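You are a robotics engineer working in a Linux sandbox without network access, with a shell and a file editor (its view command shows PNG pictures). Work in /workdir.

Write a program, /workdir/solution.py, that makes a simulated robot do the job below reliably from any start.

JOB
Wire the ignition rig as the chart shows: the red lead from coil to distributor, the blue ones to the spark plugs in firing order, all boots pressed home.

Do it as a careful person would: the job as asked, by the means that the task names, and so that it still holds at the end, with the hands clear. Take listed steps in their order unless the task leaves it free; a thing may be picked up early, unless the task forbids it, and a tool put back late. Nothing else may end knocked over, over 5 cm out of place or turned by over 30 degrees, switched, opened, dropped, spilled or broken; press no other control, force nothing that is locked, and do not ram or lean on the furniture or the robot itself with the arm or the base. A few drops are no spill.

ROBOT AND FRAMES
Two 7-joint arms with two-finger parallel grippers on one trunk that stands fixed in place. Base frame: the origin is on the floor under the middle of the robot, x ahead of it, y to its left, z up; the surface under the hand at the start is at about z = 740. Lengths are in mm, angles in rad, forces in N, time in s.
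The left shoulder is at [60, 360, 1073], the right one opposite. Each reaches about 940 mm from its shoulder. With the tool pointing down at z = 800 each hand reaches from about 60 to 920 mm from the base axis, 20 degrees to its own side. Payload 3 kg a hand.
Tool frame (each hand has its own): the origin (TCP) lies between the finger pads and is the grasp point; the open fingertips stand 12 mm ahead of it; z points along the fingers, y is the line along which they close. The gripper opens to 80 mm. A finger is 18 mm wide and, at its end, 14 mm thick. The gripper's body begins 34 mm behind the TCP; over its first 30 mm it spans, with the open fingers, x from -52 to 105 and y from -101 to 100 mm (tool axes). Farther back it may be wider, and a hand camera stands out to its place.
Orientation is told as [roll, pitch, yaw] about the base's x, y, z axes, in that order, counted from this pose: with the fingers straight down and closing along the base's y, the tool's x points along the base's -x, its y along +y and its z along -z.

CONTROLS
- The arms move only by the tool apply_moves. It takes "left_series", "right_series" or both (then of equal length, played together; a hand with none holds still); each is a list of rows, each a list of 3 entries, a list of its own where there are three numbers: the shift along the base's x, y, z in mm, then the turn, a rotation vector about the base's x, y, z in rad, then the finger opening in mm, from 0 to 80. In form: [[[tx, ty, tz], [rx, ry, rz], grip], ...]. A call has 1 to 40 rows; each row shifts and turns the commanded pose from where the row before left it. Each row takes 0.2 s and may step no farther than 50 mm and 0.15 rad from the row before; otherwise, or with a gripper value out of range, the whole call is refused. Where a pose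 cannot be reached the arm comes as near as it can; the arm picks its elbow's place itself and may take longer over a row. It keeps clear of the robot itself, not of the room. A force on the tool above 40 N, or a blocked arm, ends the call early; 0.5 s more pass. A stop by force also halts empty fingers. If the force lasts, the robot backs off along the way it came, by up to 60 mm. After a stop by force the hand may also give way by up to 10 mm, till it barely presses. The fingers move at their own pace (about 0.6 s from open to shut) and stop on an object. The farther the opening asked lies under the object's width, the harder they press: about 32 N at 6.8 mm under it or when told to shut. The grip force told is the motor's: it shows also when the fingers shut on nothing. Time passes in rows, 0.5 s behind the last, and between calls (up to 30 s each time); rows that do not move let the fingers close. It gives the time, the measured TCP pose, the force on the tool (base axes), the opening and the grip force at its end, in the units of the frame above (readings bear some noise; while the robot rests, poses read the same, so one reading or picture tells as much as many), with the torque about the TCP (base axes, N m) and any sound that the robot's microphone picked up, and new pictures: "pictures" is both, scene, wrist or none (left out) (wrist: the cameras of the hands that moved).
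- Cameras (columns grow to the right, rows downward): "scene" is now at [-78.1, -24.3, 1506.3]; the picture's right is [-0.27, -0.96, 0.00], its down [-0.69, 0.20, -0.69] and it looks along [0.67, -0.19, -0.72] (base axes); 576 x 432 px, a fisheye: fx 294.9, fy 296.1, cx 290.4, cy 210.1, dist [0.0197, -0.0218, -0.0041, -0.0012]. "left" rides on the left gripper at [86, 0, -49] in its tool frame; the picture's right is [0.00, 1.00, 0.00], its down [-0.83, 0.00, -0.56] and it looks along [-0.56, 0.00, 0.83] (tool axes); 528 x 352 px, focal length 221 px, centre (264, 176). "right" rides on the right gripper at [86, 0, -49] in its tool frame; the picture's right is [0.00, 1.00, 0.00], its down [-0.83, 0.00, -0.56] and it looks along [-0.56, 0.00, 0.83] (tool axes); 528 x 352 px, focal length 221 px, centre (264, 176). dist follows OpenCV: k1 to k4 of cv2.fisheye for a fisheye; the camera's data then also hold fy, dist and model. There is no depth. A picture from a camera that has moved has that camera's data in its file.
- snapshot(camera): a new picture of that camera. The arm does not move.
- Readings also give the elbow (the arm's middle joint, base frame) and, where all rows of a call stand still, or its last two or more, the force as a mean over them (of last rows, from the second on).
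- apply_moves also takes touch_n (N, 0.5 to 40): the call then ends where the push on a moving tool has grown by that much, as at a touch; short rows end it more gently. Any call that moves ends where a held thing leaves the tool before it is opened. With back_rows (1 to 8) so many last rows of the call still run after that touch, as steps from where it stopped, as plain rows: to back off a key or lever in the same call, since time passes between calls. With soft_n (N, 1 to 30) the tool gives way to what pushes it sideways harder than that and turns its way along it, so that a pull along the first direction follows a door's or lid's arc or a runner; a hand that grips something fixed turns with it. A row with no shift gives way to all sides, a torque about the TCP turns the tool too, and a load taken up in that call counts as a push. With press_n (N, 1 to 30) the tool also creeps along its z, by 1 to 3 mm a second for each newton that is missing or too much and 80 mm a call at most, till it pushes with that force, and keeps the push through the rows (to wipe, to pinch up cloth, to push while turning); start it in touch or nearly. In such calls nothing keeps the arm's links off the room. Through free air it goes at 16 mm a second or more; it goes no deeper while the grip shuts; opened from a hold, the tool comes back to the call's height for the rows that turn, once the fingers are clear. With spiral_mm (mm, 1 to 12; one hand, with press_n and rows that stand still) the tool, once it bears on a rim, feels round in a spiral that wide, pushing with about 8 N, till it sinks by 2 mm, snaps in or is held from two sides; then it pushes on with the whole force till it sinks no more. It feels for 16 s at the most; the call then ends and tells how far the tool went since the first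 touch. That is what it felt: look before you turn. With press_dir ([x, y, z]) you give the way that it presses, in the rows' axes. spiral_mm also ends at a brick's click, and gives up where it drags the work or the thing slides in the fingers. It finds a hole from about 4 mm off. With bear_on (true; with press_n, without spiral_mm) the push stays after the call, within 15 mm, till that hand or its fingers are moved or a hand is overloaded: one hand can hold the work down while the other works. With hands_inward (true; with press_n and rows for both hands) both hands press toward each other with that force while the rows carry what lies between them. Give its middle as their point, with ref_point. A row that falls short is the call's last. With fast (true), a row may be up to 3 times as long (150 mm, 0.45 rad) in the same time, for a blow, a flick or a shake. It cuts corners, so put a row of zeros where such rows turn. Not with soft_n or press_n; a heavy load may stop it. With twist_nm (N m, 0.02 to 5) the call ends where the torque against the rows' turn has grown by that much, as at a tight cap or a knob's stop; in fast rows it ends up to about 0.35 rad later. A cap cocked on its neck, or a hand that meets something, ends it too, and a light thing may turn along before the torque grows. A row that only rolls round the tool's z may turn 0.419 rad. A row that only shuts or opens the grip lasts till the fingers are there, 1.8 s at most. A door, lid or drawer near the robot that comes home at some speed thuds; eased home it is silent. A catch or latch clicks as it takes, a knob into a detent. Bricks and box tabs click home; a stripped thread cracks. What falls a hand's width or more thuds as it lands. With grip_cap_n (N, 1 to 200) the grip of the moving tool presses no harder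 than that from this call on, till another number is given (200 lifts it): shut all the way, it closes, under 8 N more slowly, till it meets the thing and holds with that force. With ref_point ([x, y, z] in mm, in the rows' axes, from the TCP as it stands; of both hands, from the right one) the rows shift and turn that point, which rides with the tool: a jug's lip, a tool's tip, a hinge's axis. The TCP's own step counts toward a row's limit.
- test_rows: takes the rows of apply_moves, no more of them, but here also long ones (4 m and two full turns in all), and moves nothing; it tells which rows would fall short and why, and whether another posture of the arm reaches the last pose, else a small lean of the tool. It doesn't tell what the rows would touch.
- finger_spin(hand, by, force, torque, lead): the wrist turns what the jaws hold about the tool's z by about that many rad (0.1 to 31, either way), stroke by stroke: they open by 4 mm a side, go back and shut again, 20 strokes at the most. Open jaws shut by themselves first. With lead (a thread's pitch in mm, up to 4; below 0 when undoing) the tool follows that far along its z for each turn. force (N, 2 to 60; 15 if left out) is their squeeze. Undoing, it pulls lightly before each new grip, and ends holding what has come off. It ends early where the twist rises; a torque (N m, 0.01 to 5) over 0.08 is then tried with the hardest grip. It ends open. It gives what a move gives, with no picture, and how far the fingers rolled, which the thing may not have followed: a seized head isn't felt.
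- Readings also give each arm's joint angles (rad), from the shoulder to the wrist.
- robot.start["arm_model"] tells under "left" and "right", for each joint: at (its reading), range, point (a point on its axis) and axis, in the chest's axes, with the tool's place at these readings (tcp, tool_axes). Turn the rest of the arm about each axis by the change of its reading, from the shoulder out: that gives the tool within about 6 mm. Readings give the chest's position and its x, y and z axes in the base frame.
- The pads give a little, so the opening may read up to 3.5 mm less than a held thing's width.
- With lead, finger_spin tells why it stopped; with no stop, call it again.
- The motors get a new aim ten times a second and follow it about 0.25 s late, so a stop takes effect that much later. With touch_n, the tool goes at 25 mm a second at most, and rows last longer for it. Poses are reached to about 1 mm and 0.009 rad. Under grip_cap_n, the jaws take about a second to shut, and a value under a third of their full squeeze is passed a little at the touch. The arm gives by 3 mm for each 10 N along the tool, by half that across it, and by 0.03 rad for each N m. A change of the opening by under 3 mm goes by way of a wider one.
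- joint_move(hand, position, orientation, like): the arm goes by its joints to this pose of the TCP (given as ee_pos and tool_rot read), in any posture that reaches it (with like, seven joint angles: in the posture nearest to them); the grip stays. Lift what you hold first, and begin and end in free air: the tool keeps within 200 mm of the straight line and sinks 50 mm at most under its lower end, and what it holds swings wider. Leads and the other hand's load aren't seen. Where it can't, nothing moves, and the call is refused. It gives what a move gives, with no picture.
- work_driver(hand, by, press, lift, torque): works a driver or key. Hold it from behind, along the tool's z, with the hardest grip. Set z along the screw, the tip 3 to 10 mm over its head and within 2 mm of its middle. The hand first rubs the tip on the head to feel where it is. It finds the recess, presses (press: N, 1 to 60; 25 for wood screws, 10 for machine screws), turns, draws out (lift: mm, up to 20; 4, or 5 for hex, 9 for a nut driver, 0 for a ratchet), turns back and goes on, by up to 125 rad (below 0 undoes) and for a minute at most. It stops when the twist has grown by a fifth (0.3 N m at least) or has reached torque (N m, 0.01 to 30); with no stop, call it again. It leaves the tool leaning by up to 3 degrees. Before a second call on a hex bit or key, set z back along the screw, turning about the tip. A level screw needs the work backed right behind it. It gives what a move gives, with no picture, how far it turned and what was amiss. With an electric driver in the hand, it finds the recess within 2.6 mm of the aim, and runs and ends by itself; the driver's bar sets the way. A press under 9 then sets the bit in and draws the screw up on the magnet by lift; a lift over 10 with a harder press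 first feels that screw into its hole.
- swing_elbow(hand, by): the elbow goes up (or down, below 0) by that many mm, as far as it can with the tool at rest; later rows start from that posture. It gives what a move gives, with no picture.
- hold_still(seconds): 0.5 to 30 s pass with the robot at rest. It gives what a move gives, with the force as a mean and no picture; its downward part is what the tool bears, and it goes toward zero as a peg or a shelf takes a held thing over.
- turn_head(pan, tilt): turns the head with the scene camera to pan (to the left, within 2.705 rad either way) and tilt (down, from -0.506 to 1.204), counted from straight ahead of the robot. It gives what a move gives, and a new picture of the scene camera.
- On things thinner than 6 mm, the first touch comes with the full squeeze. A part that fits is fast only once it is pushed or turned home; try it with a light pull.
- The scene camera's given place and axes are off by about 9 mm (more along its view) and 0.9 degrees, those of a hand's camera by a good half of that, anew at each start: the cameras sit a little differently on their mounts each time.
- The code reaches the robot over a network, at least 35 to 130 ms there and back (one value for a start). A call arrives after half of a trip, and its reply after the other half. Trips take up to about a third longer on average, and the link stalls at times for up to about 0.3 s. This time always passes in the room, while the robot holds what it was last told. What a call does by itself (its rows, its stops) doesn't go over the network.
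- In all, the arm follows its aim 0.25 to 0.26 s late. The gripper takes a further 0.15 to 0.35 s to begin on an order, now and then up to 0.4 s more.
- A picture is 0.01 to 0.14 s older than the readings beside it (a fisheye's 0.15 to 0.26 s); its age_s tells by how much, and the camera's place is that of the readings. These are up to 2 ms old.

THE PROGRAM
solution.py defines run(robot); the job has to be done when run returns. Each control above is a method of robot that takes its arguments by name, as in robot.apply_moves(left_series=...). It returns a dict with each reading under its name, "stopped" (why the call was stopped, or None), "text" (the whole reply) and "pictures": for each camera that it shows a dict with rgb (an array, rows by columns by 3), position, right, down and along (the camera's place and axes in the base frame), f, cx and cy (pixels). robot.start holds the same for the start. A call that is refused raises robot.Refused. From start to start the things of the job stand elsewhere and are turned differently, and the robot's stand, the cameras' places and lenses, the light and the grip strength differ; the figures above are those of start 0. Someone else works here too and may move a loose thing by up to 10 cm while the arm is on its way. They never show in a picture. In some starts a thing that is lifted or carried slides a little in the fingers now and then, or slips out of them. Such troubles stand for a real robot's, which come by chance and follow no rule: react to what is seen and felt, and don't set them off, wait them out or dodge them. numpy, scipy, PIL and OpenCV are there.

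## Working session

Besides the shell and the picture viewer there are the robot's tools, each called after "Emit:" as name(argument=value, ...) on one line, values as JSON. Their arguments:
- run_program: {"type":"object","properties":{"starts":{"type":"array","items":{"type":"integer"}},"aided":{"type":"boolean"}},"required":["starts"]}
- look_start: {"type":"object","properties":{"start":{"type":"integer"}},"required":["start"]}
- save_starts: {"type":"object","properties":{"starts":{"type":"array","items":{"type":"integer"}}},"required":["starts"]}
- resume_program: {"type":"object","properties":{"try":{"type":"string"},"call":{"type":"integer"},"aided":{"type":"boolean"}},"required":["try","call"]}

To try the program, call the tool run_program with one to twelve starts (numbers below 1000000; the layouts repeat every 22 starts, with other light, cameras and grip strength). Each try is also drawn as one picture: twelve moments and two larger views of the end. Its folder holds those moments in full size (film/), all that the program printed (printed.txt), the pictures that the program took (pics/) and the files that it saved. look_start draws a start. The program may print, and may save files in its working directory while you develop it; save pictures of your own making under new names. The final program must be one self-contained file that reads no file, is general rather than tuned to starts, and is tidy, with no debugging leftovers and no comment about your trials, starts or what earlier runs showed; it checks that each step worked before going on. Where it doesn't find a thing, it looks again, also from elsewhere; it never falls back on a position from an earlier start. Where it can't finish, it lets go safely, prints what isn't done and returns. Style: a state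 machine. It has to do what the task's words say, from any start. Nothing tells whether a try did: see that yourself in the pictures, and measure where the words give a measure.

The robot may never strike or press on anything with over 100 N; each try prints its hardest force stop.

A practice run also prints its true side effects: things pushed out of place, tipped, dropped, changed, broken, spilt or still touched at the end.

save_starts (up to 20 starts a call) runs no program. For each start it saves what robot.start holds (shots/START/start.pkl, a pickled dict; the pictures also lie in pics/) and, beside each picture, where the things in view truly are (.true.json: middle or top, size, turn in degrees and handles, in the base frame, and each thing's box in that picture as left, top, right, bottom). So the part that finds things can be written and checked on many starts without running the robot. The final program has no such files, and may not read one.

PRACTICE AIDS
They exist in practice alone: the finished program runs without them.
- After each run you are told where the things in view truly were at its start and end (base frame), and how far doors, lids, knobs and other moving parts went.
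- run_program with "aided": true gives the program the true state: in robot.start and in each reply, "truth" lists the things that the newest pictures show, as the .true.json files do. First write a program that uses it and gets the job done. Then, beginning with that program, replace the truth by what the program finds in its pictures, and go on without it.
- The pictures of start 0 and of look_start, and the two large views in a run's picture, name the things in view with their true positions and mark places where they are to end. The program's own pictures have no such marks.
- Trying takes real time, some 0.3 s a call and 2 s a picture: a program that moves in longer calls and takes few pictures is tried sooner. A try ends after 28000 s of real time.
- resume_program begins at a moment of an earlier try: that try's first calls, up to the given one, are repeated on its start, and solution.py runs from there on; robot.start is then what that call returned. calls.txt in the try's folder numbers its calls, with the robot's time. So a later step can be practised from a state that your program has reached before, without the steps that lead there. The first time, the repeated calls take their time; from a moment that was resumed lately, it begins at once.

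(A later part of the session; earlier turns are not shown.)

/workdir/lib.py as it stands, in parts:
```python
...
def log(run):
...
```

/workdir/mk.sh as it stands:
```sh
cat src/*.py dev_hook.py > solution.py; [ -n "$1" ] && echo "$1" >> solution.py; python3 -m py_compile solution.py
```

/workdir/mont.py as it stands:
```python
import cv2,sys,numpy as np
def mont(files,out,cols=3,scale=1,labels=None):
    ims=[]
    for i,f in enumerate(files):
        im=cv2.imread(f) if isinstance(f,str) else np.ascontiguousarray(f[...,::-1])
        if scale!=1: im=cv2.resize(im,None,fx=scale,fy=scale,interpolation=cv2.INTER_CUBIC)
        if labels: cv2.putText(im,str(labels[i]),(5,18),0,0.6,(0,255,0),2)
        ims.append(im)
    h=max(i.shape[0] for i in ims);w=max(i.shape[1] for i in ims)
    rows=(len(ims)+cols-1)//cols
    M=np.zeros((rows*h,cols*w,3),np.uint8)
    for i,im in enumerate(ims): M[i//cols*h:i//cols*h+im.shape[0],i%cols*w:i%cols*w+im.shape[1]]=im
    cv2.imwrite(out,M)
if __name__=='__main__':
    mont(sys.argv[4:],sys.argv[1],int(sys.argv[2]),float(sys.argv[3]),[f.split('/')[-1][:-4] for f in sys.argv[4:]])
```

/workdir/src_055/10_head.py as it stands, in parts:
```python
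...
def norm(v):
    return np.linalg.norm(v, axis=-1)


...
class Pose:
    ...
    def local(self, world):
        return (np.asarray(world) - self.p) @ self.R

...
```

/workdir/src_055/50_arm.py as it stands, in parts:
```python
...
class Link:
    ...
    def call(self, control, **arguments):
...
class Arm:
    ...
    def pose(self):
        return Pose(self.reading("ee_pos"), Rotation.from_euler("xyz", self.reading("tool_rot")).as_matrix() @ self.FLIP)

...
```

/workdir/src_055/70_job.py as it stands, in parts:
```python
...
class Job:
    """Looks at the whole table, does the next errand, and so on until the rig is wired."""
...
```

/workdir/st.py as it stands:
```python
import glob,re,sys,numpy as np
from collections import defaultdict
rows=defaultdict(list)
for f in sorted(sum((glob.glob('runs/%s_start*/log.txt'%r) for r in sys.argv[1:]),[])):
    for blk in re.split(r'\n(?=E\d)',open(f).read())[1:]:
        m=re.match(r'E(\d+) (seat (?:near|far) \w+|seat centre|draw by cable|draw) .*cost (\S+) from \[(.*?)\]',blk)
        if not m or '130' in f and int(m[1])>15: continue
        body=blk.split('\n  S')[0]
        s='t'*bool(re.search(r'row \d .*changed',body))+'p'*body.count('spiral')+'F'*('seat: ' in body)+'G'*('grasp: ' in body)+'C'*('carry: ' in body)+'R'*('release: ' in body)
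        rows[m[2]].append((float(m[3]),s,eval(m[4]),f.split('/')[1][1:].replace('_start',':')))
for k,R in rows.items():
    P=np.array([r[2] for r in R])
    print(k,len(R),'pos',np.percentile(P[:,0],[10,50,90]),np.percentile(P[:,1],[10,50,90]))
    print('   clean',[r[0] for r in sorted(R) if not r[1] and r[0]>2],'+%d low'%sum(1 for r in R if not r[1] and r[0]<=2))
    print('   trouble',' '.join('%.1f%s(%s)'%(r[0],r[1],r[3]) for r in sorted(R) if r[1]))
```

```bash
cd /workdir && cut -c1-260 runs/055_start143/log.txt
```

```text
rig [657.   -9.7 739.9] 0.0
  S0 #49 t95 views 9 cpu 5 r -30,-190,9@31--62,-133,9@30L | b -93,-20,8@8--79,-84,9@8R | b -125,84,8@-8--123,35,9@-7R | b -182,366,8@7--170,301,9@6R | b -76,231,8@25--35,103,9@1R
E1 aside  left grip -0.20 back 0 cost 0.9 from [-93, -20, 16] to [-10, 658, 19] cpu 1
  S1 #105 t182 views 9 cpu 5 r -63,-133,9@30--30,-190,9@30R | b -9,658,11@1--3,573,9@-9R | b -125,84,8@-9--123,34,9@-7R | b -182,366,8@7--170,301,9@6R | b -76,231,8@25--35,103,9@2R
E2 aside  left grip 0.35 back 0 cost 1.3 from [-182, 366, 16] to [-10, 528, 19] cpu 4
  S2 #159 t264 views 9 cpu 4 r -63,-133,9@29--30,-191,9@31R | b -10,528,8@-0--4,441,9@-11R | b -9,657,11@0--3,573,9@-9R | b -125,84,8@-8--122,34,9@-7R | b -75,231,8@25--34,103,9@-0R
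E3 aside  left grip 0.35 back 0 cost 3.8 from [-124, 34, 17] to [-85, 332, 19] cpu 1
  S3 #212 t343 views 9 cpu 4 r -62,-133,9@30--30,-190,9@31R | b -10,657,12@0--4,573,9@-7R | b -94,429,8@15--83,331,9@3R | b -11,528,10@-0--4,444,9@-10R | b -76,231,8@32--28,113,9@11R
E4 aside  left grip 0.05 back 55 cost 8.7 from [-122, 202, 13] to [-171, 287, 19] cpu 1
     #243 force left [-3.9, 0.8, 5.2] [-122, 203, 13]
  S4 #263 t417 views 9 cpu 5 r -63,-133,9@30--30,-191,9@33R | b -115,297,8@8--97,257,9@13R | b -92,429,8@16--82,332,9@3R | b -10,528,8@-0--3,444,9@-10R | b -10,657,12@1--3,573,9@-9R
E5 seat coil right grip 0.35 back 0 cost 0.0 from [-64, -134, 17] to [-73, -121, 53] cpu 1
  S5 #317 t502 views 9 cpu 5 r coil--178,-284,10@-62R | b -9,658,12@-0--3,573,9@-9R | b -116,297,8@10--98,257,9@14R | b -93,429,8@16--82,331,9@4R | b -10,528,8@-0--4,444,9@-10R
E6 seat centre right grip 0.72 back 0 cost 0.0 from [-179, -282, 17] to [0, -7, 149] cpu 0
     #351 apply_moves heard=None stopped=stopped in row 4 (right hand): the held thing left the tool; the comma
carry: the fingers stand 0.2 mm apart, not 18
  S6 #360 t565 views 9 cpu 5 r coil--167,-282,10@-61R | b -93,429,8@15--83,331,9@3R | b -116,297,8@10--97,257,9@15R | b -11,528,8@-0--4,444,9@-11R | b -9,657,11@0--3,573,9@-10R
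E7 seat centre right grip 0.72 back 0 cost 0.0 from [-168, -280, 18] to [0, -7, 149] cpu 0
  S7 #408 t644 views 11 cpu 5 b -116,297,8@10--97,257,9@14R | b -11,528,8@-1--4,444,9@-10R | b -93,429,8@16--82,332,9@3R | b -10,657,12@0--3,573,9@-8R
E8 seat plug 2 left grip 0.35 back 0 cost 0.0 from [-116, 297, 16] to [-90, 229, 53] cpu 0
  S8 #467 t736 views 11 cpu 5 b plug 2--256,48,9@-83R | b -10,657,12@0--4,573,9@-8R | b -11,528,8@0--4,444,9@-11R | b -93,429,8@15--83,332,9@2R
E9 seat plug 4 left grip 0.35 back 0 cost 0.0 from [-11, 528, 16] to [-90, 137, 53] cpu 1
  S9 #528 t828 views 11 cpu 5 b plug 2--257,47,9@-87R | b plug 4--270,-47,9@-88R | b -9,657,11@0--3,573,9@-9R | b -93,428,8@15--82,331,9@3R
E10 seat plug 3 left grip 0.35 back 0 cost 0.0 from [-93, 428, 16] to [-90, 183, 53] cpu 0
  S10 #588 t924 views 11 cpu 6 b plug 2--257,45,9@-87R | b plug 4--270,-47,9@-91R | b plug 3--261,-7,14@-87R | b -10,657,12@0--3,573,9@-8R
E11 seat plug 1 left grip 0.05 back 0 cost 1.5 from [-10, 657, 20] to [-91, 275, 52] cpu 2
  S11 #650 t1022 views 8 cpu 5 b plug 4--269,-47,9@-93R | b plug 1--221,91,11@-65R | b plug 3--260,-6,13@-88R | b plug 2--257,46,9@-87R
E12 seat near left left grip 0.72 back 0 cost 2.6 from [-221, 93, 18] to [-22, 30, 149] cpu 1
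     #690 refused [-0.44, 0.02, 0.68, 2.7, -1.22, -0.32, -2.22] [1.18, -0.14, -0.65, 2.67, 0.08, 0.28, -3.14] [464. 114. 949.]
  S12 #705 t1111 views 8 cpu 5 b plug 3--261,-7,13@-87R | b plug 2--257,46,9@-89R | b plug 4--270,-48,9@-94R
E13 seat far left left grip 0.72 back 0 cost 1.6 from [-261, -5, 21] to [21, 30, 150] cpu 1
     #750 spiral ['the left tool went since the first touch: [-6.3, 8.9, -16.6]', 'stopped in row 5 (left hand): it sank and bears again, or is held from two sides; the commanded pose is now the measured one']
     #753 spiral ['the left tool went since the first touch: [-7.8, 10.6, -18.6]', 'stopped in row 5 (left hand): it sank and bears again, or is held from two sides; the commanded pose is now the measured one']
     #755 force left [-5.1, 4.5, 3.1] [21, 25, 143]
seat: the left hand is caught on something
     #763 force left [1.4, 1.0, 4.8] [-261, -5, 29]
     #773 force left [13.1, -9.5, -10.3] [-321, 395, 372]
recover: the left hand is caught on something
     #774 force left [13.3, -9.6, -10.1] [-322, 395, 372]
     #775 force left [12.2, -8.8, -11.3] [-322, 395, 372]
     #776 force left [12.0, -8.7, -10.4] [-322, 395, 372]
     #787 force left [11.2, -8.3, -10.4] [-323, 395, 372]
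survey: the left hand is caught on something
     #788 force left [11.7, -8.4, -15.1] [-323, 395, 371]
     #789 force left [12.0, -8.4, -13.0] [-322, 395, 370]
     #790 force left [11.4, -8.6, -14.0] [-322, 395, 370]
     #801 force left [11.3, -9.0, -13.8] [-322, 395, 371]
survey: the left hand is caught on something
     #802 force left [10.3, -8.3, -13.8] [-322, 394, 371]
     #803 force left [11.2, -8.3, -14.2] [-322, 394, 371]
     #804 force left [12.0, -8.4, -13.5] [-322, 394, 371]
     #815 force left [10.3, -8.0, -14.0] [-322, 395, 371]
survey: the left hand is caught on something
     #816 force left [10.3, -7.8, -13.7] [-322, 395, 371]
     #817 force left [11.6, -7.2, -13.3] [-322, 395, 371]
     #818 force left [11.4, -8.4, -14.3] [-322, 395, 371]
     #829 force left [10.5, -7.7, -13.1] [-322, 395, 371]
survey: the left hand is caught on something
     #830 force left [11.4, -9.3, -12.8] [-322, 395, 371]
     #831 force left [10.8, -8.0, -14.0] [-322, 395, 371]
     #832 force left [10.5, -8.2, -13.3] [-322, 395, 371]
     #843 force left [10.6, -8.5, -13.6] [-323, 395, 371]
survey: the left hand is caught on something
     #844 force left [10.9, -8.6, -13.4] [-323, 395, 371]
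     #845 force left [10.7, -7.7, -12.8] [-323, 395, 371]
     #846 force left [11.6, -7.5, -12.9] [-323, 395, 371]
     #857 force left [10.3, -8.3, -13.7] [-323, 395, 371]
survey: the left hand is caught on something
     #858 force left [10.0, -7.2, -12.1] [-323, 395, 372]
     #859 force left [10.0, -8.8, -12.9] [-323, 395, 371]
     #860 force left [10.4, -7.7, -12.5] [-323, 395, 371]
     #871 force left [10.1, -7.6, -12.5] [-322, 395, 371]
survey: the left hand is caught on something
     #872 force left [9.6, -8.0, -12.7] [-322, 395, 371]
     #873 force left [9.9, -7.9, -12.2] [-322, 395, 371]
     #874 force left [10.0, -8.5, -12.8] [-322, 395, 371]
     #885 force left [10.0, -7.6, -11.9] [-323, 395, 371]
survey: the left hand is caught on something
     #886 force left [9.9, -7.0, -12.9] [-322, 395, 371]
     #887 force left [9.1, -8.3, -12.2] [-322, 395, 371]
     #888 force left [8.9, -8.3, -11.8] [-322, 395, 371]
     #899 force left [9.1, -7.3, -11.0] [-323, 395, 372]
survey: the left hand is caught on something
     #900 force left [10.0, -7.7, -12.4] [-323, 395, 372]
     #901 force left [9.6, -7.5, -12.7] [-323, 395, 372]
     #902 force left [9.8, -7.1, -12.1] [-323, 395, 372]
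     #913 force left [8.2, -6.1, -10.4] [-323, 396, 372]
survey: the left hand is caught on something
     #914 force left [7.8, -6.4, -9.6] [-323, 396, 372]
     #915 force left [7.1, -5.6, -8.9] [-323, 396, 372]
     #916 force left [8.0, -5.0, -9.7] [-323, 396, 372]
     #927 force left [6.5, -4.9, -8.3] [-323, 395, 373]
survey: the left hand is caught on something
     #928 force left [6.3, -5.6, -8.1] [-323, 395, 373]
     #929 force left [7.2, -4.9, -8.1] [-323, 395, 373]
     #930 force left [6.3, -4.2, -8.0] [-323, 395, 373]
     #941 force left [5.9, -5.4, -9.2] [-324, 396, 372]
survey: the left hand is caught on something
     #942 force left [5.8, -5.2, -8.1] [-324, 396, 373]
     #943 force left [6.2, -5.1, -8.8] [-324, 396, 373]
     #944 force left [6.5, -4.3, -8.9] [-324, 396, 373]
     #955 force left [5.1, -5.1, -7.5] [-323, 397, 373]
survey: the left hand is caught on something
     #956 force left [5.4, -4.3, -7.9] [-323, 396, 373]
     #957 force left [5.8, -4.9, -7.0] [-323, 396, 373]
     #958 force left [5.7, -5.1, -7.2] [-323, 396, 373]
     #966 joint_move heard=pop stopped=None
     #969 force left [3.7, -2.7, -4.6] [-324, 396, 374]
survey: the left hand is caught on something
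  S13 #972 t1484 views 14 cpu 12 b plug 4--257,-47,9@-85R | b plug 2--232,41,9@-82R | b plug 3-?-237,56,1@-86R
E14 draw by cable  right grip 0.05 back 34 cost 8.1 from [-238, 91, 13] to [-266, 32, 23] cpu 1
  S14 #1034 t1576 views 14 cpu 14 b plug 3--255,-16,21@-94R | b plug 2-?-255,-21,6@-85R | b plug 4-?-236,4,62@-7R
E15 seat far left left grip 0.72 back 0 cost 19.4 from [-255, -14, 28] to [21, 30, 149] cpu 1
grasp: the lead is no longer where it was
  S15 #1088 t1668 views 14 cpu 10 b plug 4--216,-39,9@-74R | b plug 3--196,2,9@-73R | b plug 2-?-197,-2,1@-74R
E16 seat far left left grip 0.72 back 0 cost 3.2 from [-197, 4, 17] to [21, 30, 149] cpu 1
grasp: the lead is no longer where it was
  S16 #1144 t1759 views 14 cpu 11 b plug 4--215,-40,9@-74R | b plug 2--116,57,9@-45R | b plug 3-?-31,13,74@-176R
E17 draw by cable  right grip 0.05 back 94 cost 12.9 from [-31, 26, 173] to [-269, 92, 23] cpu 1
     #1191 force right [-2.8, 1.8, 4.1] [-33, 26, 175]
     #1193 apply_moves heard=None stopped=stopped in row 2 (right hand): the force on the tool changed by as muc
carry: the lead does not come up freely
  S17 #1200 t1848 views 14 cpu 11 b plug 2--116,57,9@-45R | b plug 4--215,-41,9@-74R | b plug 3-?-215,-31,19@-75R
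E18 draw by cable  right grip 0.05 back 58 cost 8.0 from [-232, 26, 13] to [-268, 56, 23] cpu 1
  S18 #1263 t1942 views 14 cpu 12 b plug 2--116,57,9@-44R | b plug 3--261,-14,9@-88R | b plug 4-?-257,-10,18@-84R
E19 seat far left left grip 0.72 back 0 cost 2.2 from [-261, -12, 17] to [21, 30, 149] cpu 1
grasp: the lead is no longer where it was
  S19 #1317 t2032 views 14 cpu 10 b plug 2--113,56,9@-42R | b plug 4--233,-30,9@-78R | b plug 3-?-234,-16,20@-80R
E20 draw by cable  right grip 0.05 back 46 cost 10.4 from [-244, 30, 13] to [-209, 14, 23] cpu 1
  S20 #1379 t2127 views 14 cpu 13 b plug 2--113,56,9@-42R | b plug 3--175,-37,9@-60R | b plug 4-?-175,-41,1@-63R
E21 seat far left left grip 0.72 back 0 cost 7.8 from [-176, -36, 17] to [21, 30, 149] cpu 1
     #1429 apply_moves heard=None stopped=stopped in row 8 (left hand): the force on the tool changed by as much
     #1431 apply_moves heard=None stopped=stopped in row 4 (left hand): the force on the tool changed by as much
grasp: the fingers stand 34.6 mm apart, not 18
  S21 #1444 t2240 views 14 cpu 12 b plug 2--112,56,9@-43R | b plug 4--152,-42,9@-56R | b plug 3-?-120,64,1@-42R
E22 draw by cable  right grip 0.05 back 202 cost 9.3 from [-274, 197, 13] to [-275, 197, 23] cpu 1
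  S22 #1505 t2335 views 14 cpu 12 b plug 4--144,-47,9@-53R | b plug 2--123,48,9@-45R | b plug 3-?-127,51,1@-48R
E23 draw by cable  right grip 0.05 back 190 cost 9.4 from [-266, 182, 13] to [-273, 185, 23] cpu 1
  S23 #1568 t2434 views 14 cpu 12 b plug 4--132,-47,9@-55R | b plug 3--227,2,9@-80R | b plug 2-?-224,2,19@-80R
E24 seat far left left grip 0.72 back 0 cost 2.4 from [-228, 4, 17] to [21, 30, 149] cpu 1
  S24 #1636 t2554 views 14 cpu 13 b plug 4--127,-36,9@-50R | b plug 2-?47,14,83@-60R
E25 draw by cable  right grip 0.05 back 178 cost 7.5 from [-255, 90, 13] to [-273, 79, 23] cpu 1
     #1691 joint_move heard=thud stopped=None
  S25 #1699 t2648 views 14 cpu 13 b plug 4--272,-96,9@-94R | b -211,173,19@123--243,1,44@-84L | b plug 2-?45,19,98@-40R
E26 turn over by 1.4  left grip 0.05 back 0 cost 2.0 from [-211, 173, 27] to [-85, 665, 94] cpu 6
     #1761 apply_moves heard=thud stopped=None
  S26 #1771 t2774 views 17 cpu 11 b plug 4--273,-96,9@-94R | b -69,602,8@-8--166,534,9@-121R | b plug 2-?45,18,89@-80R
E27 seat plug 3 left grip 0.05 back 0 cost 1.5 from [-69, 602, 16] to [-90, 183, 53] cpu 2
  S27 #1850 t2896 views 14 cpu 11 b plug 4--272,-95,9@-95R | b plug 3--255,72,9@177R | b plug 2-?-12,12,151@-169R
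E28 draw  right grip 0.05 back 0 cost 0.3 from [-253, 72, 17] to [-265, 23, 23] cpu 1
     #1907 joint_move heard=thud stopped=None
  S28 #1910 t2990 views 14 cpu 11 b plug 4--270,-90,9@-91R | b plug 3--265,79,9@-145R | b plug 2-?17,12,112@-150R
E29 seat far left left grip 0.72 back 0 cost 6.3 from [-263, 80, 17] to [21, 30, 149] cpu 0
     #1957 apply_moves heard=None stopped=stopped in row 4 (left hand): the force on the tool changed by as much
grasp: a finger has come down on something
  S29 #1964 t3073 views 14 cpu 11 b plug 4--270,-90,9@-91R | b plug 3--260,95,9@-144R | b plug 2-?46,27,93@64R
E30 draw by cable  right grip 0.05 back 46 cost 1.9 from [-223, 107, 29] to [-267, 69, 23] cpu 1
     #2020 force right [-4.2, -3.3, 10.4] [-268, 68, 27]
  S30 #2028 t3176 views 14 cpu 12 b plug 4--269,-89,9@-91R | b plug 3--172,173,9@-52R | b plug 2-?42,20,91@-96R
E31 draw by cable  left grip -0.05 back 106 cost 2.4 from [-171, 158, 58] to [-270, 128, 23] cpu 7
     #2084 force left [5.5, 2.3, -4.2] [-268, 129, 189]
carry: the left hand is caught on something
  S31 #2098 t3301 views 14 cpu 12 b plug 4--267,-88,9@-92R | b plug 3--180,181,21@117L | b plug 2-?-19,28,150@171R
E32 draw  right grip 0.05 back 0 cost 6.8 from [-179, 179, 28] to [-265, -2, 23] cpu 1
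     #2145 force right [1.8, 0.6, 10.4] [-178, 178, 34]
     #2146 force right [7.1, 3.1, 9.7] [-185, 172, 37]
     #2147 force right [9.5, 1.7, 14.5] [-186, 173, 34]
     #2148 apply_moves heard=None stopped=stopped in row 1 (right hand): the held thing left the tool; the comma
grasp: the fingers stand 0.0 mm apart, not 18
Not done: plug 3 to the far left tower; plug 4 to the far right tower; plug 2 to the near right tower
sim 3347 real 5811 cpu 354 setbacks 25 errands 32
```

View /workdir/runs/055_start143/film.png

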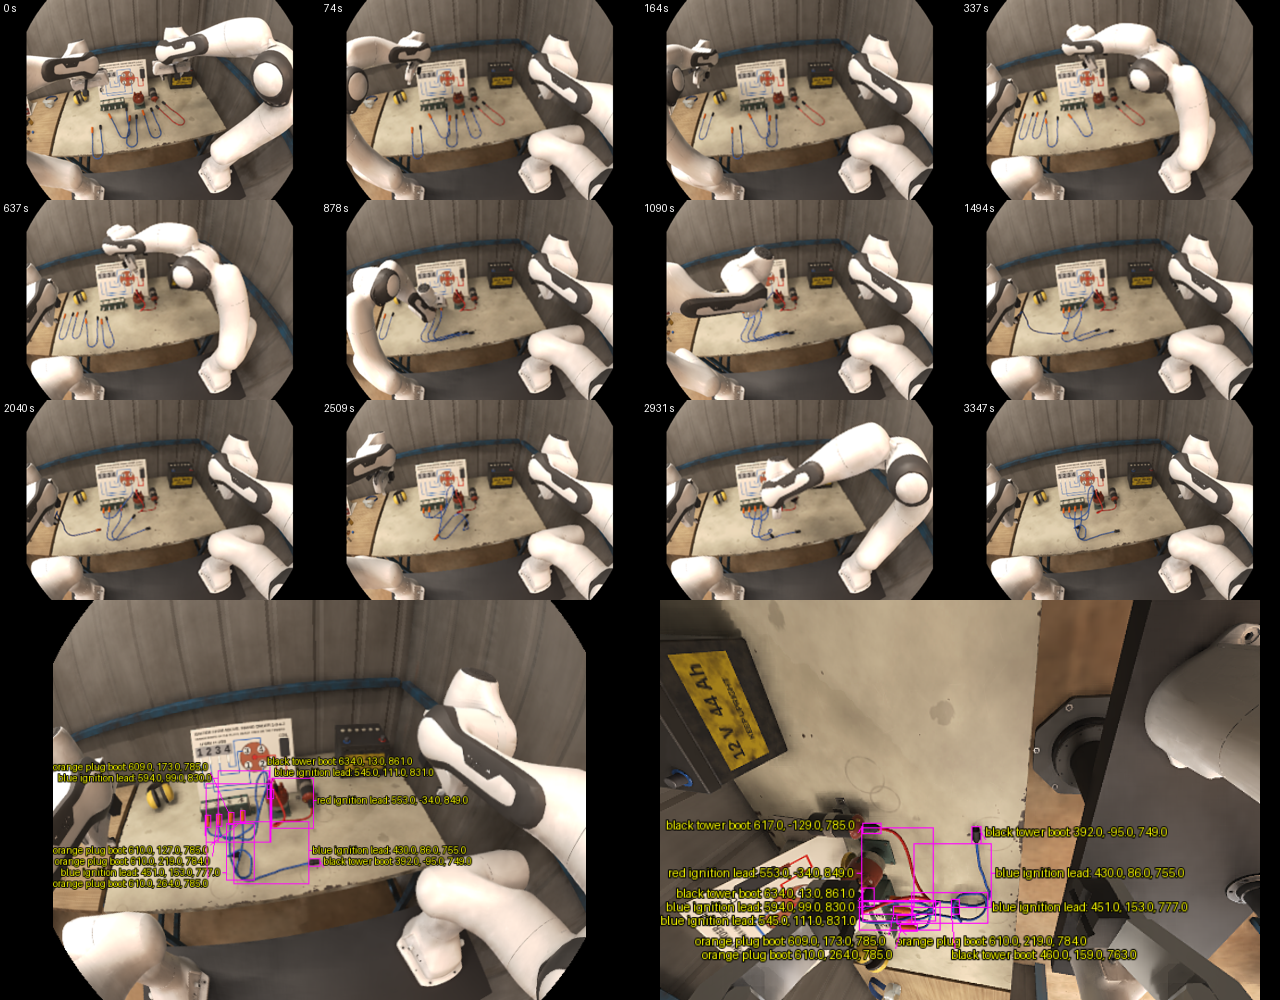

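```bash
cd /workdir && cat lib.py | head -60; cat pv.py; cat res.py; sed -n '740,776p' runs/055_start143/calls.txt | cut -c1-260
```

```text
import glob,pickle,time,sys
exec(''.join(open(f).read() for f in sorted(glob.glob('/workdir/src/*.py'))))
from mont import mont
np.set_printoptions(precision=2,suppress=True,linewidth=200)
def tool_of(r,h): return Pose(np.array(r[h+'_ee_pos'],float),Rotation.from_euler('xyz',r[h+'_tool_rot']).as_matrix()@Arm.FLIP)
def load(run):
    d=pickle.load(open(glob.glob('/workdir/runs/%s*/data.pkl'%run)[0],'rb'));s=d['start']
    d['cams']={h:Camera(s['pictures'][h],tool_of(s,h)) for h in SIDE}
    d['V']=[]
    for tag,h,p,R,w,rgb in d['views']:
        v=View(d['cams'][h],Pose(p,R),w,rgb);v.tag=tag;v.hand=h;d['V'].append(v)
    return d
def crop(im,c,r,s):
    M=np.array([[s,0,(r-c[0])*s],[0,s,(r-c[1])*s]],float)
    return cv2.warpAffine(im,M,(int(2*r*s),int(2*r*s)),flags=cv2.INTER_CUBIC)
def prep(run):
    d=load(run);inv=lambda v:(np.abs(v.pixels(d['cap']+[0,0,118])-[264,125])<[230,105]).all()
    F,m=calibrate([v for v in d['V'] if v.tag in('cal','find','post','survey') and inv(v)],Pose(d['cap'],np.eye(3)))
    d['rig']=Rig(F);print(F.p,m)
    for h,c in d['cams'].items():
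        P=F.world(grid(range(-330,-60,10),range(-400,500,10),[0]))
        c.white=np.median(np.vstack([sample(np.float32(v.rgb),v.pixels(P))[sample(v.unhidden,v.pixels(P))==1] for v in d['V'][:28] if v.hand==h]),0)
    return d
def cmp(b,T,C):
    t=min((t for t in T if 'boot' in t['name']),key=lambda t:norm(np.array(t['centre'])-b.middle))
    y=np.degrees(np.arctan2(b.axis[1],b.axis[0]))
    return '%s %s err %s yaw %.0f err %.1f tilt %.0f/%d'%(b.mould.colour[:3],(b.middle-C).round(),(b.middle-t['centre']).round(1),y,(y-t['yaw'])%180-90,np.degrees(np.arcsin(b.axis[2])),90-t['tilt'])
COL=[(255,255,0),(0,255,0),(255,0,255),(0,255,255),(255,255,255),(255,128,0)]
def draw(v,paths,s=1.5):
    im=cv2.resize(v.rgb,None,fx=s,fy=s)
    for p,c in zip(paths,COL*3): cv2.polylines(im,[np.int32(((v.pixels(p)+.5)*s-.5)*16)],False,c,1,cv2.LINE_AA,4)
    return im
def plan_view(paths,C,s=1.0,y0=450,y1=-350):
    im=np.full((int(500*s),int((y0-y1)*s),3),30,np.uint8)
    for x in range(-400,100,100): im[int((80-x)*s)]=70;cv2.putText(im,str(x),(0,int((80-x)*s)),0,.35,(200,200,200))
    for y in range((y1//100+1)*100,y0,100): im[:,int((y0-y)*s)]=70;cv2.putText(im,str(y),(int((y0-y)*s),10),0,.35,(200,200,200))
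    for p,c in zip(paths,COL*3):
        p=p-C;q=np.int32(np.column_stack([y0-p[:,1],80-p[:,0]])*s);cv2.polylines(im,[q],False,c,1,cv2.LINE_AA)
        for k in range(5,len(p),11): cv2.putText(im,'%d'%p[k,2],tuple(q[k].tolist()),0,.35,c)
    return im
class FakeRobot:
    class Refused(Exception): pass
    def __init__(s,start): s.start=start
def fakejob(start,rig):
    J=Job(FakeRobot(start));J.rig=rig;r=J.link.readings=dict(start)
    for h,a in J.arms.items():
        P=a.joints.pose(a.REST);r[h+'_joint angles']=a.REST;r[h+'_ee_pos']=P.p;r[h+'_tool_rot']=Rotation.from_matrix(P.R@a.FLIP).as_euler('xyz')
    return J
def tell(J):
    e=J.errand;rel=lambda p:(p-J.rig.frame.p).round()
    print(e.kind,e.post.name if e.post else '',e.hand,e.hold.grip.lean*e.hold.grip.facing,e.hold.back,round(e.cost,1),rel(e.hold.pose.p),rel(e.legs[-1][-1].p))
def log(run):
    d=pickle.load(open(sorted(glob.glob('/workdir/runs/%s/log.pkl'%run))[-1],'rb'));s=d['start']
    if 'arm_model' not in s or 'left' not in s['pictures']: s=d['start']=pickle.load(open('/workdir/shots/0/start.pkl','rb'))
    C={h:Camera(s['pictures'][h],tool_of(s,h)) for h in SIDE}
    for h,c in C.items(): c.mount=Pose(*d['cams'][h][:2]);c.white=d['cams'][h][2]
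    d['V']=[];d['rig']=Rig(Pose(*d['frame']));d['C']=d['frame'][0]
    for tag,h,p,R,w,png,T in d['views']:
        v=View(C[h],Pose(p,R),w,cv2.imdecode(png,1));v.tag=tag;v.hand=h;v.T=T;d['V'].append(v)
    M={'black':BLACK,'orange':ORANGE}
from lib import *
run=sys.argv[1];ims=[];D={}
y0,y1=(int(v) for v in sys.argv[2].split(','))
for a in sys.argv[3:]:
    s,k=map(int,a.split(':'))
    if s not in D: D={s:log('%s_start%d'%(run,s))}
    d=D[s];im=plan_view([full(l) for l in sorted(d['L'][k],key=lambda l:(l.colour=='blue',l.boot.post or 'z'))],d['C'],.8,y0,y1)[:-40];cv2.putText(im,a,(im.shape[1]-70,345),0,.6,(255,255,255));ims.append(im)
mont(ims,'v/a.png',max(1500//ims[0].shape[1],1))
from lib import *
import os
run,k=sys.argv[1],int(sys.argv[2]);d=log(run);s=d['start']
free={l.boot.post:l.far_boot.middle for l in d['L'].get(k-1,[]) if l.boot.post and l.far_boot.seen}
R=dict(frame=d['frame'],state=d['S'][k],cams=d['cams'],free=free,start=dict(arm_model=s['arm_model'],pictures={c:{a:b for a,b in p.items() if a!='rgb'} for c,p in s['pictures'].items()}))
os.system('sh mk.sh');open('solution.py','a').write('RESUME=%r\n%s\n'%(pickle.dumps(R),'\n'.join(sys.argv[3:])))
print('call',d['S'][k][1])
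740 1136.4 s joint_move
741 1137.5 s joint_move
742 1139.3 s joint_move
743 1140.6 s joint_move
744 1143.5 s joint_move
745 1144.9 s joint_move
746 1146.4 s joint_move
747 1147.2 s joint_move
748 1148.0 s joint_move
749 1152.3 s apply_moves
750 1153.9 s apply_moves
751 1154.7 s joint_move
752 1161.1 s apply_moves
753 1162.7 s apply_moves
754 1163.5 s joint_move
755 1164.6 s joint_move
756 1165.9 s joint_move
757 1169.4 s joint_move
758 1171.3 s joint_move
759 1173.3 s joint_move
760 1174.6 s joint_move
761 1175.6 s joint_move
762 1176.8 s joint_move
763 1177.9 s apply_moves
764 1179.1 s apply_moves
765 1180.2 s apply_moves
766 1181.9 s joint_move
767 1183.4 s joint_move
768 1184.7 s joint_move
769 1185.8 s apply_moves
770 1188.0 s joint_move
771 1190.2 s joint_move
772 1192.4 s joint_move
773 1193.2 s apply_moves
774 1193.9 s apply_moves
775 1195.5 s apply_moves
776 1197.4 s joint_move
```

```bash
cd /workdir && python st.py 055 048 029 2>&1 | tail -50; grep -h -v '^  S\|^E\|refused\|^rig\|^All\|^sim' runs/055_start1{32,33,34,35,36,37,38,39,40,41,42}/log.txt | cut -c1-200
```

```text
seat centre 39 pos [-193. -180. -155.] [-297.2 -284.  -274. ]
   clean [] +35 low
   trouble 0.0C(55:143) 0.0C(55:135) 0.0pp(55:136) 0.0pppF(29:91)
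seat near left 38 pos [-231. -217. -208.] [90. 94. 98.]
   clean [2.3, 2.6, 3.3, 3.9, 3.9, 4.6] +16 low
   trouble 0.0pp(55:138) 0.4p(29:98) 2.4p(29:104) 3.1pppp(55:142) 3.2p(29:89) 3.6p(48:127) 3.8t(55:135) 4.4t(48:119) 5.3p(48:130) 5.7t(29:103) 5.7tC(48:116) 5.8tC(48:116) 6.1t(29:91) 6.3t(48:110) 7.2t(55:133) 10.3p(29:101)
seat far left 43 pos [-262. -251. -217.] [-8.   3.   8.8]
   clean [2.3, 2.3, 2.4, 3.2, 3.7, 24.2] +23 low
   trouble 0.5C(29:104) 0.7p(48:122) 1.6ppF(55:143) 2.2G(55:143) 3.2G(55:143) 5.1t(55:136) 5.3t(29:91) 6.3tG(55:143) 6.5tpp(29:101) 7.3t(48:131) 7.8tG(55:143) 8.0t(48:119) 8.0tpppF(48:130) 19.4G(55:143)
seat far right 35 pos [-274.6 -270.  -253.4] [-50.  -46.  -40.8]
   clean [2.1, 3.1, 5.6, 10.9] +30 low
   trouble 4.4pppF(48:110)
seat near right 36 pos [-266.5 -260.5 -242.5] [45.5 48.  58. ]
   clean [2.1, 2.1, 2.8, 3.5, 4.0, 4.2, 6.2, 6.7, 7.0, 7.3, 7.4, 8.5, 9.2, 9.4, 9.7, 10.7, 10.8, 11.1, 12.2, 13.4, 14.1, 14.9, 15.1, 15.2] +10 low
   trouble 4.6C(55:135) 7.7C(29:90)
draw by cable 15 pos [-261.6 -244.  -191.8] [ 26.  120.  172.4]
   clean [2.3, 3.0, 3.2, 3.4, 4.8, 7.5, 8.0, 8.1, 9.3, 9.4, 10.4] +2 low
   trouble 2.4C(55:143) 12.9tC(55:143)
draw 3 pos [-260.2 -253.  -193.8] [ 75.6  90.  161.2]
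   clean [] +2 low
   trouble 6.8G(55:143)
     #781 apply_moves heard=None stopped=stopped in row 8 (left hand): the force on the tool changed by as much
     #783 apply_moves heard=None stopped=stopped in row 4 (left hand): the force on the tool changed by as much
     #292 joint_move heard=None stopped=stopped (left hand): the held thing left the tool; the commanded pose 
carry: stopped (left hand): the held thing left the tool; the commanded pose is now the measured one
     #621 force right [-0.7, -2.2, 6.4] [-265, 124, 25]
     #296 joint_move heard=thud stopped=None
     #297 joint_move heard=None stopped=stopped (right hand): the held thing left the tool; the commanded pose
carry: stopped (right hand): the held thing left the tool; the commanded pose is now the measured one
     #625 force left [-0.2, 1.2, 6.9] [-221, 95, 22]
     #626 force left [-4.3, -0.2, 5.5] [-200, 102, 22]
     #627 apply_moves heard=None stopped=stopped in row 4 (left hand): the force on the tool changed by as much
     #627 force left [-0.9, -1.6, 4.9] [-200, 103, 22]
     #829 joint_move heard=None stopped=stopped (right hand): the held thing left the tool; the commanded pose
carry: stopped (right hand): the held thing left the tool; the commanded pose is now the measured one
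     #319 spiral ['the right tool went since the first touch: [0.1, 0.1, -4.1]', 'stopped in row 5 (right hand): it sank and bears again, or is held from two sides; the commanded pose is now the measu
     #320 spiral []
     #320 force right [-7.6, -2.0, 22.7] [0, -8, 122]
     #321 force right [-5.1, -1.2, 17.6] [0, -8, 122]
     #664 force left [0.5, 1.3, 7.8] [-244, -7, 22]
     #665 force left [-4.5, -1.8, 9.3] [-224, -3, 22]
     #666 apply_moves heard=None stopped=stopped in row 4 (left hand): the force on the tool changed by as much
     #667 force left [-0.8, 0.3, 5.7] [-223, -3, 23]
     #817 spiral ['the left tool went since the first touch: [-0.3, 0.2, -1.5]', 'stopped in row 5 (left hand): it sank and bears again, or is held from two sides; the commanded pose is now the measur
     #818 spiral []
     #818 force left [-4.3, 2.4, 20.5] [-23, 30, 127]
     #819 force left [-3.9, 1.7, 13.9] [-23, 30, 127]
view left out: the left camera cannot get to [ 704. -168. 1040.]
     #318 spiral ['the right tool went since the first touch: [10.1, 0.6, -0.4]', 'stopped in row 5 (right hand): it sank and bears again, or is held from two sides; the commanded pose is now the meas
     #319 force right [-20.8, -1.3, 6.8] [-42, -120, 51]
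     #320 force right [-11.1, -0.5, 5.1] [-42, -120, 51]
     #783 force left [-4.4, 2.8, 0.5] [21, 29, 123]
     #682 spiral ['the left tool went since the first touch: [-0.6, 1.1, -8.7]', 'stopped in row 5 (left hand): it sank and bears again, or is held from two sides; the commanded pose is now the measur
     #683 spiral []
     #683 force left [-3.7, 3.4, 19.6] [-25, 32, 125]
     #684 force left [-3.2, 2.0, 14.8] [-25, 32, 125]
     #687 spiral ['the left tool went since the first touch: [-0.6, 4.3, -12.6]', 'stopped in row 5 (left hand): it sank and bears again, or is held from two sides; the commanded pose is now the measu
     #688 spiral []
     #688 force left [-5.0, 3.2, 20.9] [-25, 34, 126]
     #689 force left [-2.8, 2.4, 16.8] [-25, 34, 126]
```

```bash
cd /workdir && ls runs/055_start143/film/ && cat > t25.py <<'E'
from lib import *
d=log('055_start143')
ims=[v.rgb for v in d['V'] if v.tag=='grasp13']
ims+=[v.rgb for v in d['V'] if v.tag=='survey13' and v.hand=='left'][-2:]
ims+=[v.rgb for v in d['V'] if v.tag=='grasp15']
mont(ims,'v/a.png',3)
E
OMP_NUM_THREADS=1 python t25.py; python res.py 055_start143 12 "LIMITS=1,13"
```

```text
00_0s.png
01_74s.png
02_164s.png
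03_337s.png
04_637s.png
05_878s.png
06_1090s.png
07_1494s.png
08_2040s.png
09_2509s.png
10_2931s.png
11_3347s.png
call 705
```

View /workdir/v/a.png

```text
The path /workdir/v/a.png does not exist. Please provide a valid path.
```

```bash
cd /workdir && cat mont.py; ls -lt v | head -5; ls -lt pics | head -3
```

```text
import cv2,sys,numpy as np
def mont(files,out,cols=3,scale=1,labels=None):
    ims=[]
    for i,f in enumerate(files):
        im=cv2.imread(f) if isinstance(f,str) else np.ascontiguousarray(f[...,::-1])
        if scale!=1: im=cv2.resize(im,None,fx=scale,fy=scale,interpolation=cv2.INTER_CUBIC)
        if labels: cv2.putText(im,str(labels[i]),(5,18),0,0.6,(0,255,0),2)
        ims.append(im)
    h=max(i.shape[0] for i in ims);w=max(i.shape[1] for i in ims)
    rows=(len(ims)+cols-1)//cols
    M=np.zeros((rows*h,cols*w,3),np.uint8)
    for i,im in enumerate(ims): M[i//cols*h:i//cols*h+im.shape[0],i%cols*w:i%cols*w+im.shape[1]]=im
    cv2.imwrite(out,M)
if __name__=='__main__':
    mont(sys.argv[4:],sys.argv[1],int(sys.argv[2]),float(sys.argv[3]),[f.split('/')[-1][:-4] for f in sys.argv[4:]])
total 70448
-rw-r--r-- 1 agent agent   429564 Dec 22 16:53 b.png
-rw-r--r-- 1 agent agent 40707455 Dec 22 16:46 leadims.pkl
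-rw-r--r-- 1 agent agent  3810922 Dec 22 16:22 m1.png
-rw-r--r-- 1 agent agent  2013624 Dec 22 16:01 m2.png
total 0
```

```bash
cd /workdir && df -h . | tail -1; ls -la v | head -20; OMP_NUM_THREADS=1 python t25.py; echo rc $?; ls -la v/a.png; du -sh runs
```

```text
/dev/vda        252G   17G   65G  21% /
total 70456
drwxr-xr-x  2 agent agent     4096 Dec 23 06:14 .
drwxr-xr-x 20 agent agent     4096 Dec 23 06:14 ..
-rw-r--r--  1 agent agent   429564 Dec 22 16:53 b.png
-rw-r--r--  1 agent agent  3797178 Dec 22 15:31 c.png
-rw-r--r--  1 agent agent 40707455 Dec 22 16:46 leadims.pkl
-rw-r--r--  1 agent agent  3142120 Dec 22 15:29 left0.png
-rw-r--r--  1 agent agent  3224611 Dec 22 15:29 left1.png
-rw-r--r--  1 agent agent  3810922 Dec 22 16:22 m1.png
-rw-r--r--  1 agent agent  2013624 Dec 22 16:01 m2.png
-rw-r--r--  1 agent agent  3171189 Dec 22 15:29 right0.png
-rw-r--r--  1 agent agent  3164777 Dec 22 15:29 right1.png
-rw-r--r--  1 agent agent  4320036 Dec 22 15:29 scene0.png
-rw-r--r--  1 agent agent  4332843 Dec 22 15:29 scene1.png
rc 0
-rw-r--r-- 1 agent agent 1431360 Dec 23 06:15 v/a.png
15G	runs
```

View /workdir/v/a.png

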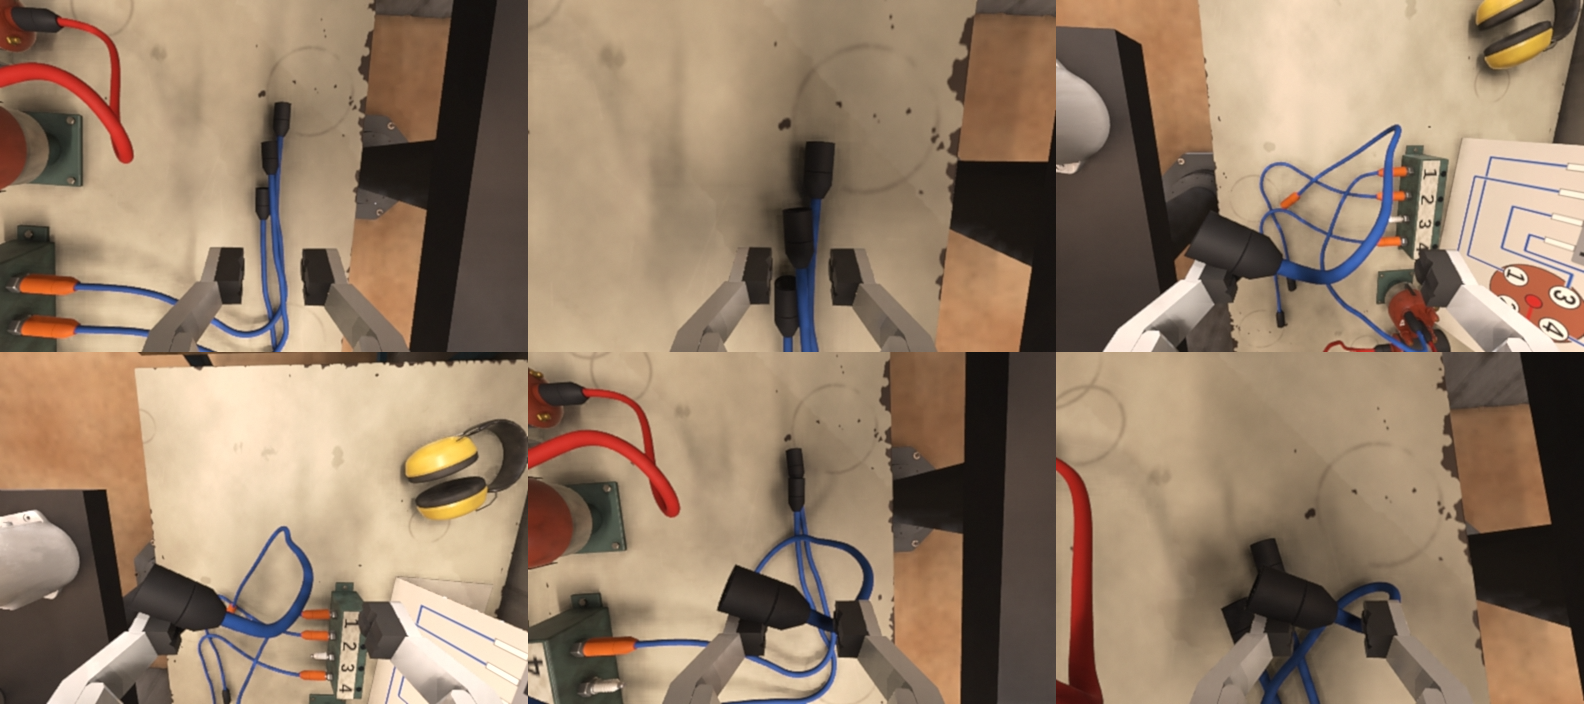

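```bash
cd /workdir; cat > pre10.txt <<'E'
LIMITS=1,13
def PRE(J):
    ph=Job.press_home
    def ph2(self,arm,post,goal):
        def tr(label):
            T=self.link.call('snapshot',camera=arm.name).get('truth') or []
            c=[t for t in T if 'black' in t['name']]
            if c:
                t=min(c,key=lambda t:norm(np.array(t['centre'])-arm.pose.p))
                print('   ',label,'w',arm.width,'true-held',arm.pose.local(t['centre'])-self.held.middle,t['tilt'],t['yaw'],'hand',arm.pose.p-post.tip,'boot',np.array(t['centre'])-post.tip)
        tr('before');r=ph(self,arm,post,goal);tr('after');return r
    Job.press_home=ph2
E
python res.py 055_start143 12 "$(cat pre10.txt)"
```

```text
call 705
```

Emit:
resume_program(try="055_start143", call=705, aided=true)

```text
start 143: the program ran to its end; ended at 1154 s after 46 calls; force stops 0; side effects: ig lead2 a is still touched; picture: runs/056_start143/film.png
truly, at the start (base frame, mm): blue ignition lead middle [353.0, 309.0, 744.0]; black tower boot middle [489.0, 292.0, 749.0], turned -84.0 degrees; orange plug boot middle [474.0, 357.0, 748.0], turned -84.0 degrees; blue ignition lead middle [478.0, 129.0, 747.0]; black tower boot middle [622.0, 94.0, 750.0], turned -90.0 degrees; orange plug boot middle [582.0, 223.0, 748.0], turned -66.0 degrees; blue ignition lead middle [405.0, 66.0, 747.0]; black tower boot middle [535.0, 25.0, 749.0], turned -96.0 degrees; orange plug boot middle [532.0, 74.0, 748.0], turned -98.0 degrees; blue ignition lead middle [443.0, -79.0, 744.0]; black tower boot middle [579.0, -93.0, 749.0], turned -82.0 degrees; orange plug boot middle [564.0, -29.0, 748.0], turned -82.0 degrees; red ignition lead middle [500.0, -234.0, 744.0]; black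 tower boot middle [628.0, -199.0, 749.0], turned -60.0 degrees; black tower boot middle [596.0, -141.0, 749.0], turned -60.0 degrees
truly, at the end (base frame, mm): blue ignition lead middle [433.0, 112.0, 757.0]; black tower boot middle [396.0, -57.0, 749.0], turned -178.0 degrees; orange plug boot middle [610.0, 127.0, 785.0], turned -90.0 degrees; blue ignition lead middle [435.0, 206.0, 755.0]; black tower boot middle [407.0, 38.0, 749.0], turned -174.0 degrees; orange plug boot middle [610.0, 219.0, 785.0], turned -90.0 degrees; blue ignition lead middle [445.0, 271.0, 945.0]; black tower boot middle [303.0, 386.0, 1100.0], turned 9.0 degrees; orange plug boot middle [608.0, 174.0, 787.0], turned -93.0 degrees; blue ignition lead middle [553.0, 153.0, 888.0]; black tower boot middle [634.0, 14.0, 861.0], turned -4.0 degrees; orange plug boot middle [610.0, 265.0, 785.0], turned -89.0 degrees; red ignition lead middle [549.0, -45.0, 864.0]; black tower boot middle [617.0, -130.0, 785.0], turned -90.0 degrees
Not done: plug 3 to the far left tower; plug 4 to the far right tower; plug 2 to the near right towe
sim 1154 real 72 cpu 6 setbacks 2 errands 13
```

```bash
cd /workdir; cut -c1-260 runs/056_start143/log.txt; ls runs/056_start143/pics | tail; cat > t25.py <<'E'
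from lib import *
import glob
f=sorted(glob.glob('runs/056_start143/pics/*.png'))[-4:]+sorted(glob.glob('runs/056_start143/film/*.png'))[-5:]
mont(f,'v/a.png',3,labels=[x.split('/')[-1] for x in f])
E
OMP_NUM_THREADS=1 python t25.py; sleep 2
```

```text
  S12 #705 t1113 views 8 cpu 5 b plug 3--261,-7,13@-88R | b plug 2--257,45,9@-89R | b plug 4--270,-47,9@-93R
E13 seat far left left grip 0.72 back 0 cost 2.0 from [-261, -5, 21] to [21, 30, 150] cpu 0
grasp: the fingers stand 15.4 mm apart, not 18
     #748 force left [16.5, -13.9, -19.9] [-320, 394, 368]
recover: the left hand is caught on something
     #749 force left [17.7, -12.0, -18.3] [-321, 394, 371]
     #750 force left [21.8, -12.4, -13.4] [-320, 394, 370]
     #751 force left [11.9, -10.6, -9.1] [-321, 395, 373]
Not done: plug 3 to the far left tower; plug 4 to the far right tower; plug 2 to the near right tower
sim 1154 real 72 cpu 6 setbacks 2 errands 13
779_right.json
779_right.png
781_right.json
781_right.png
784_right.json
784_right.png
791_left.json
791_left.png
794_left.json
794_left.png
```

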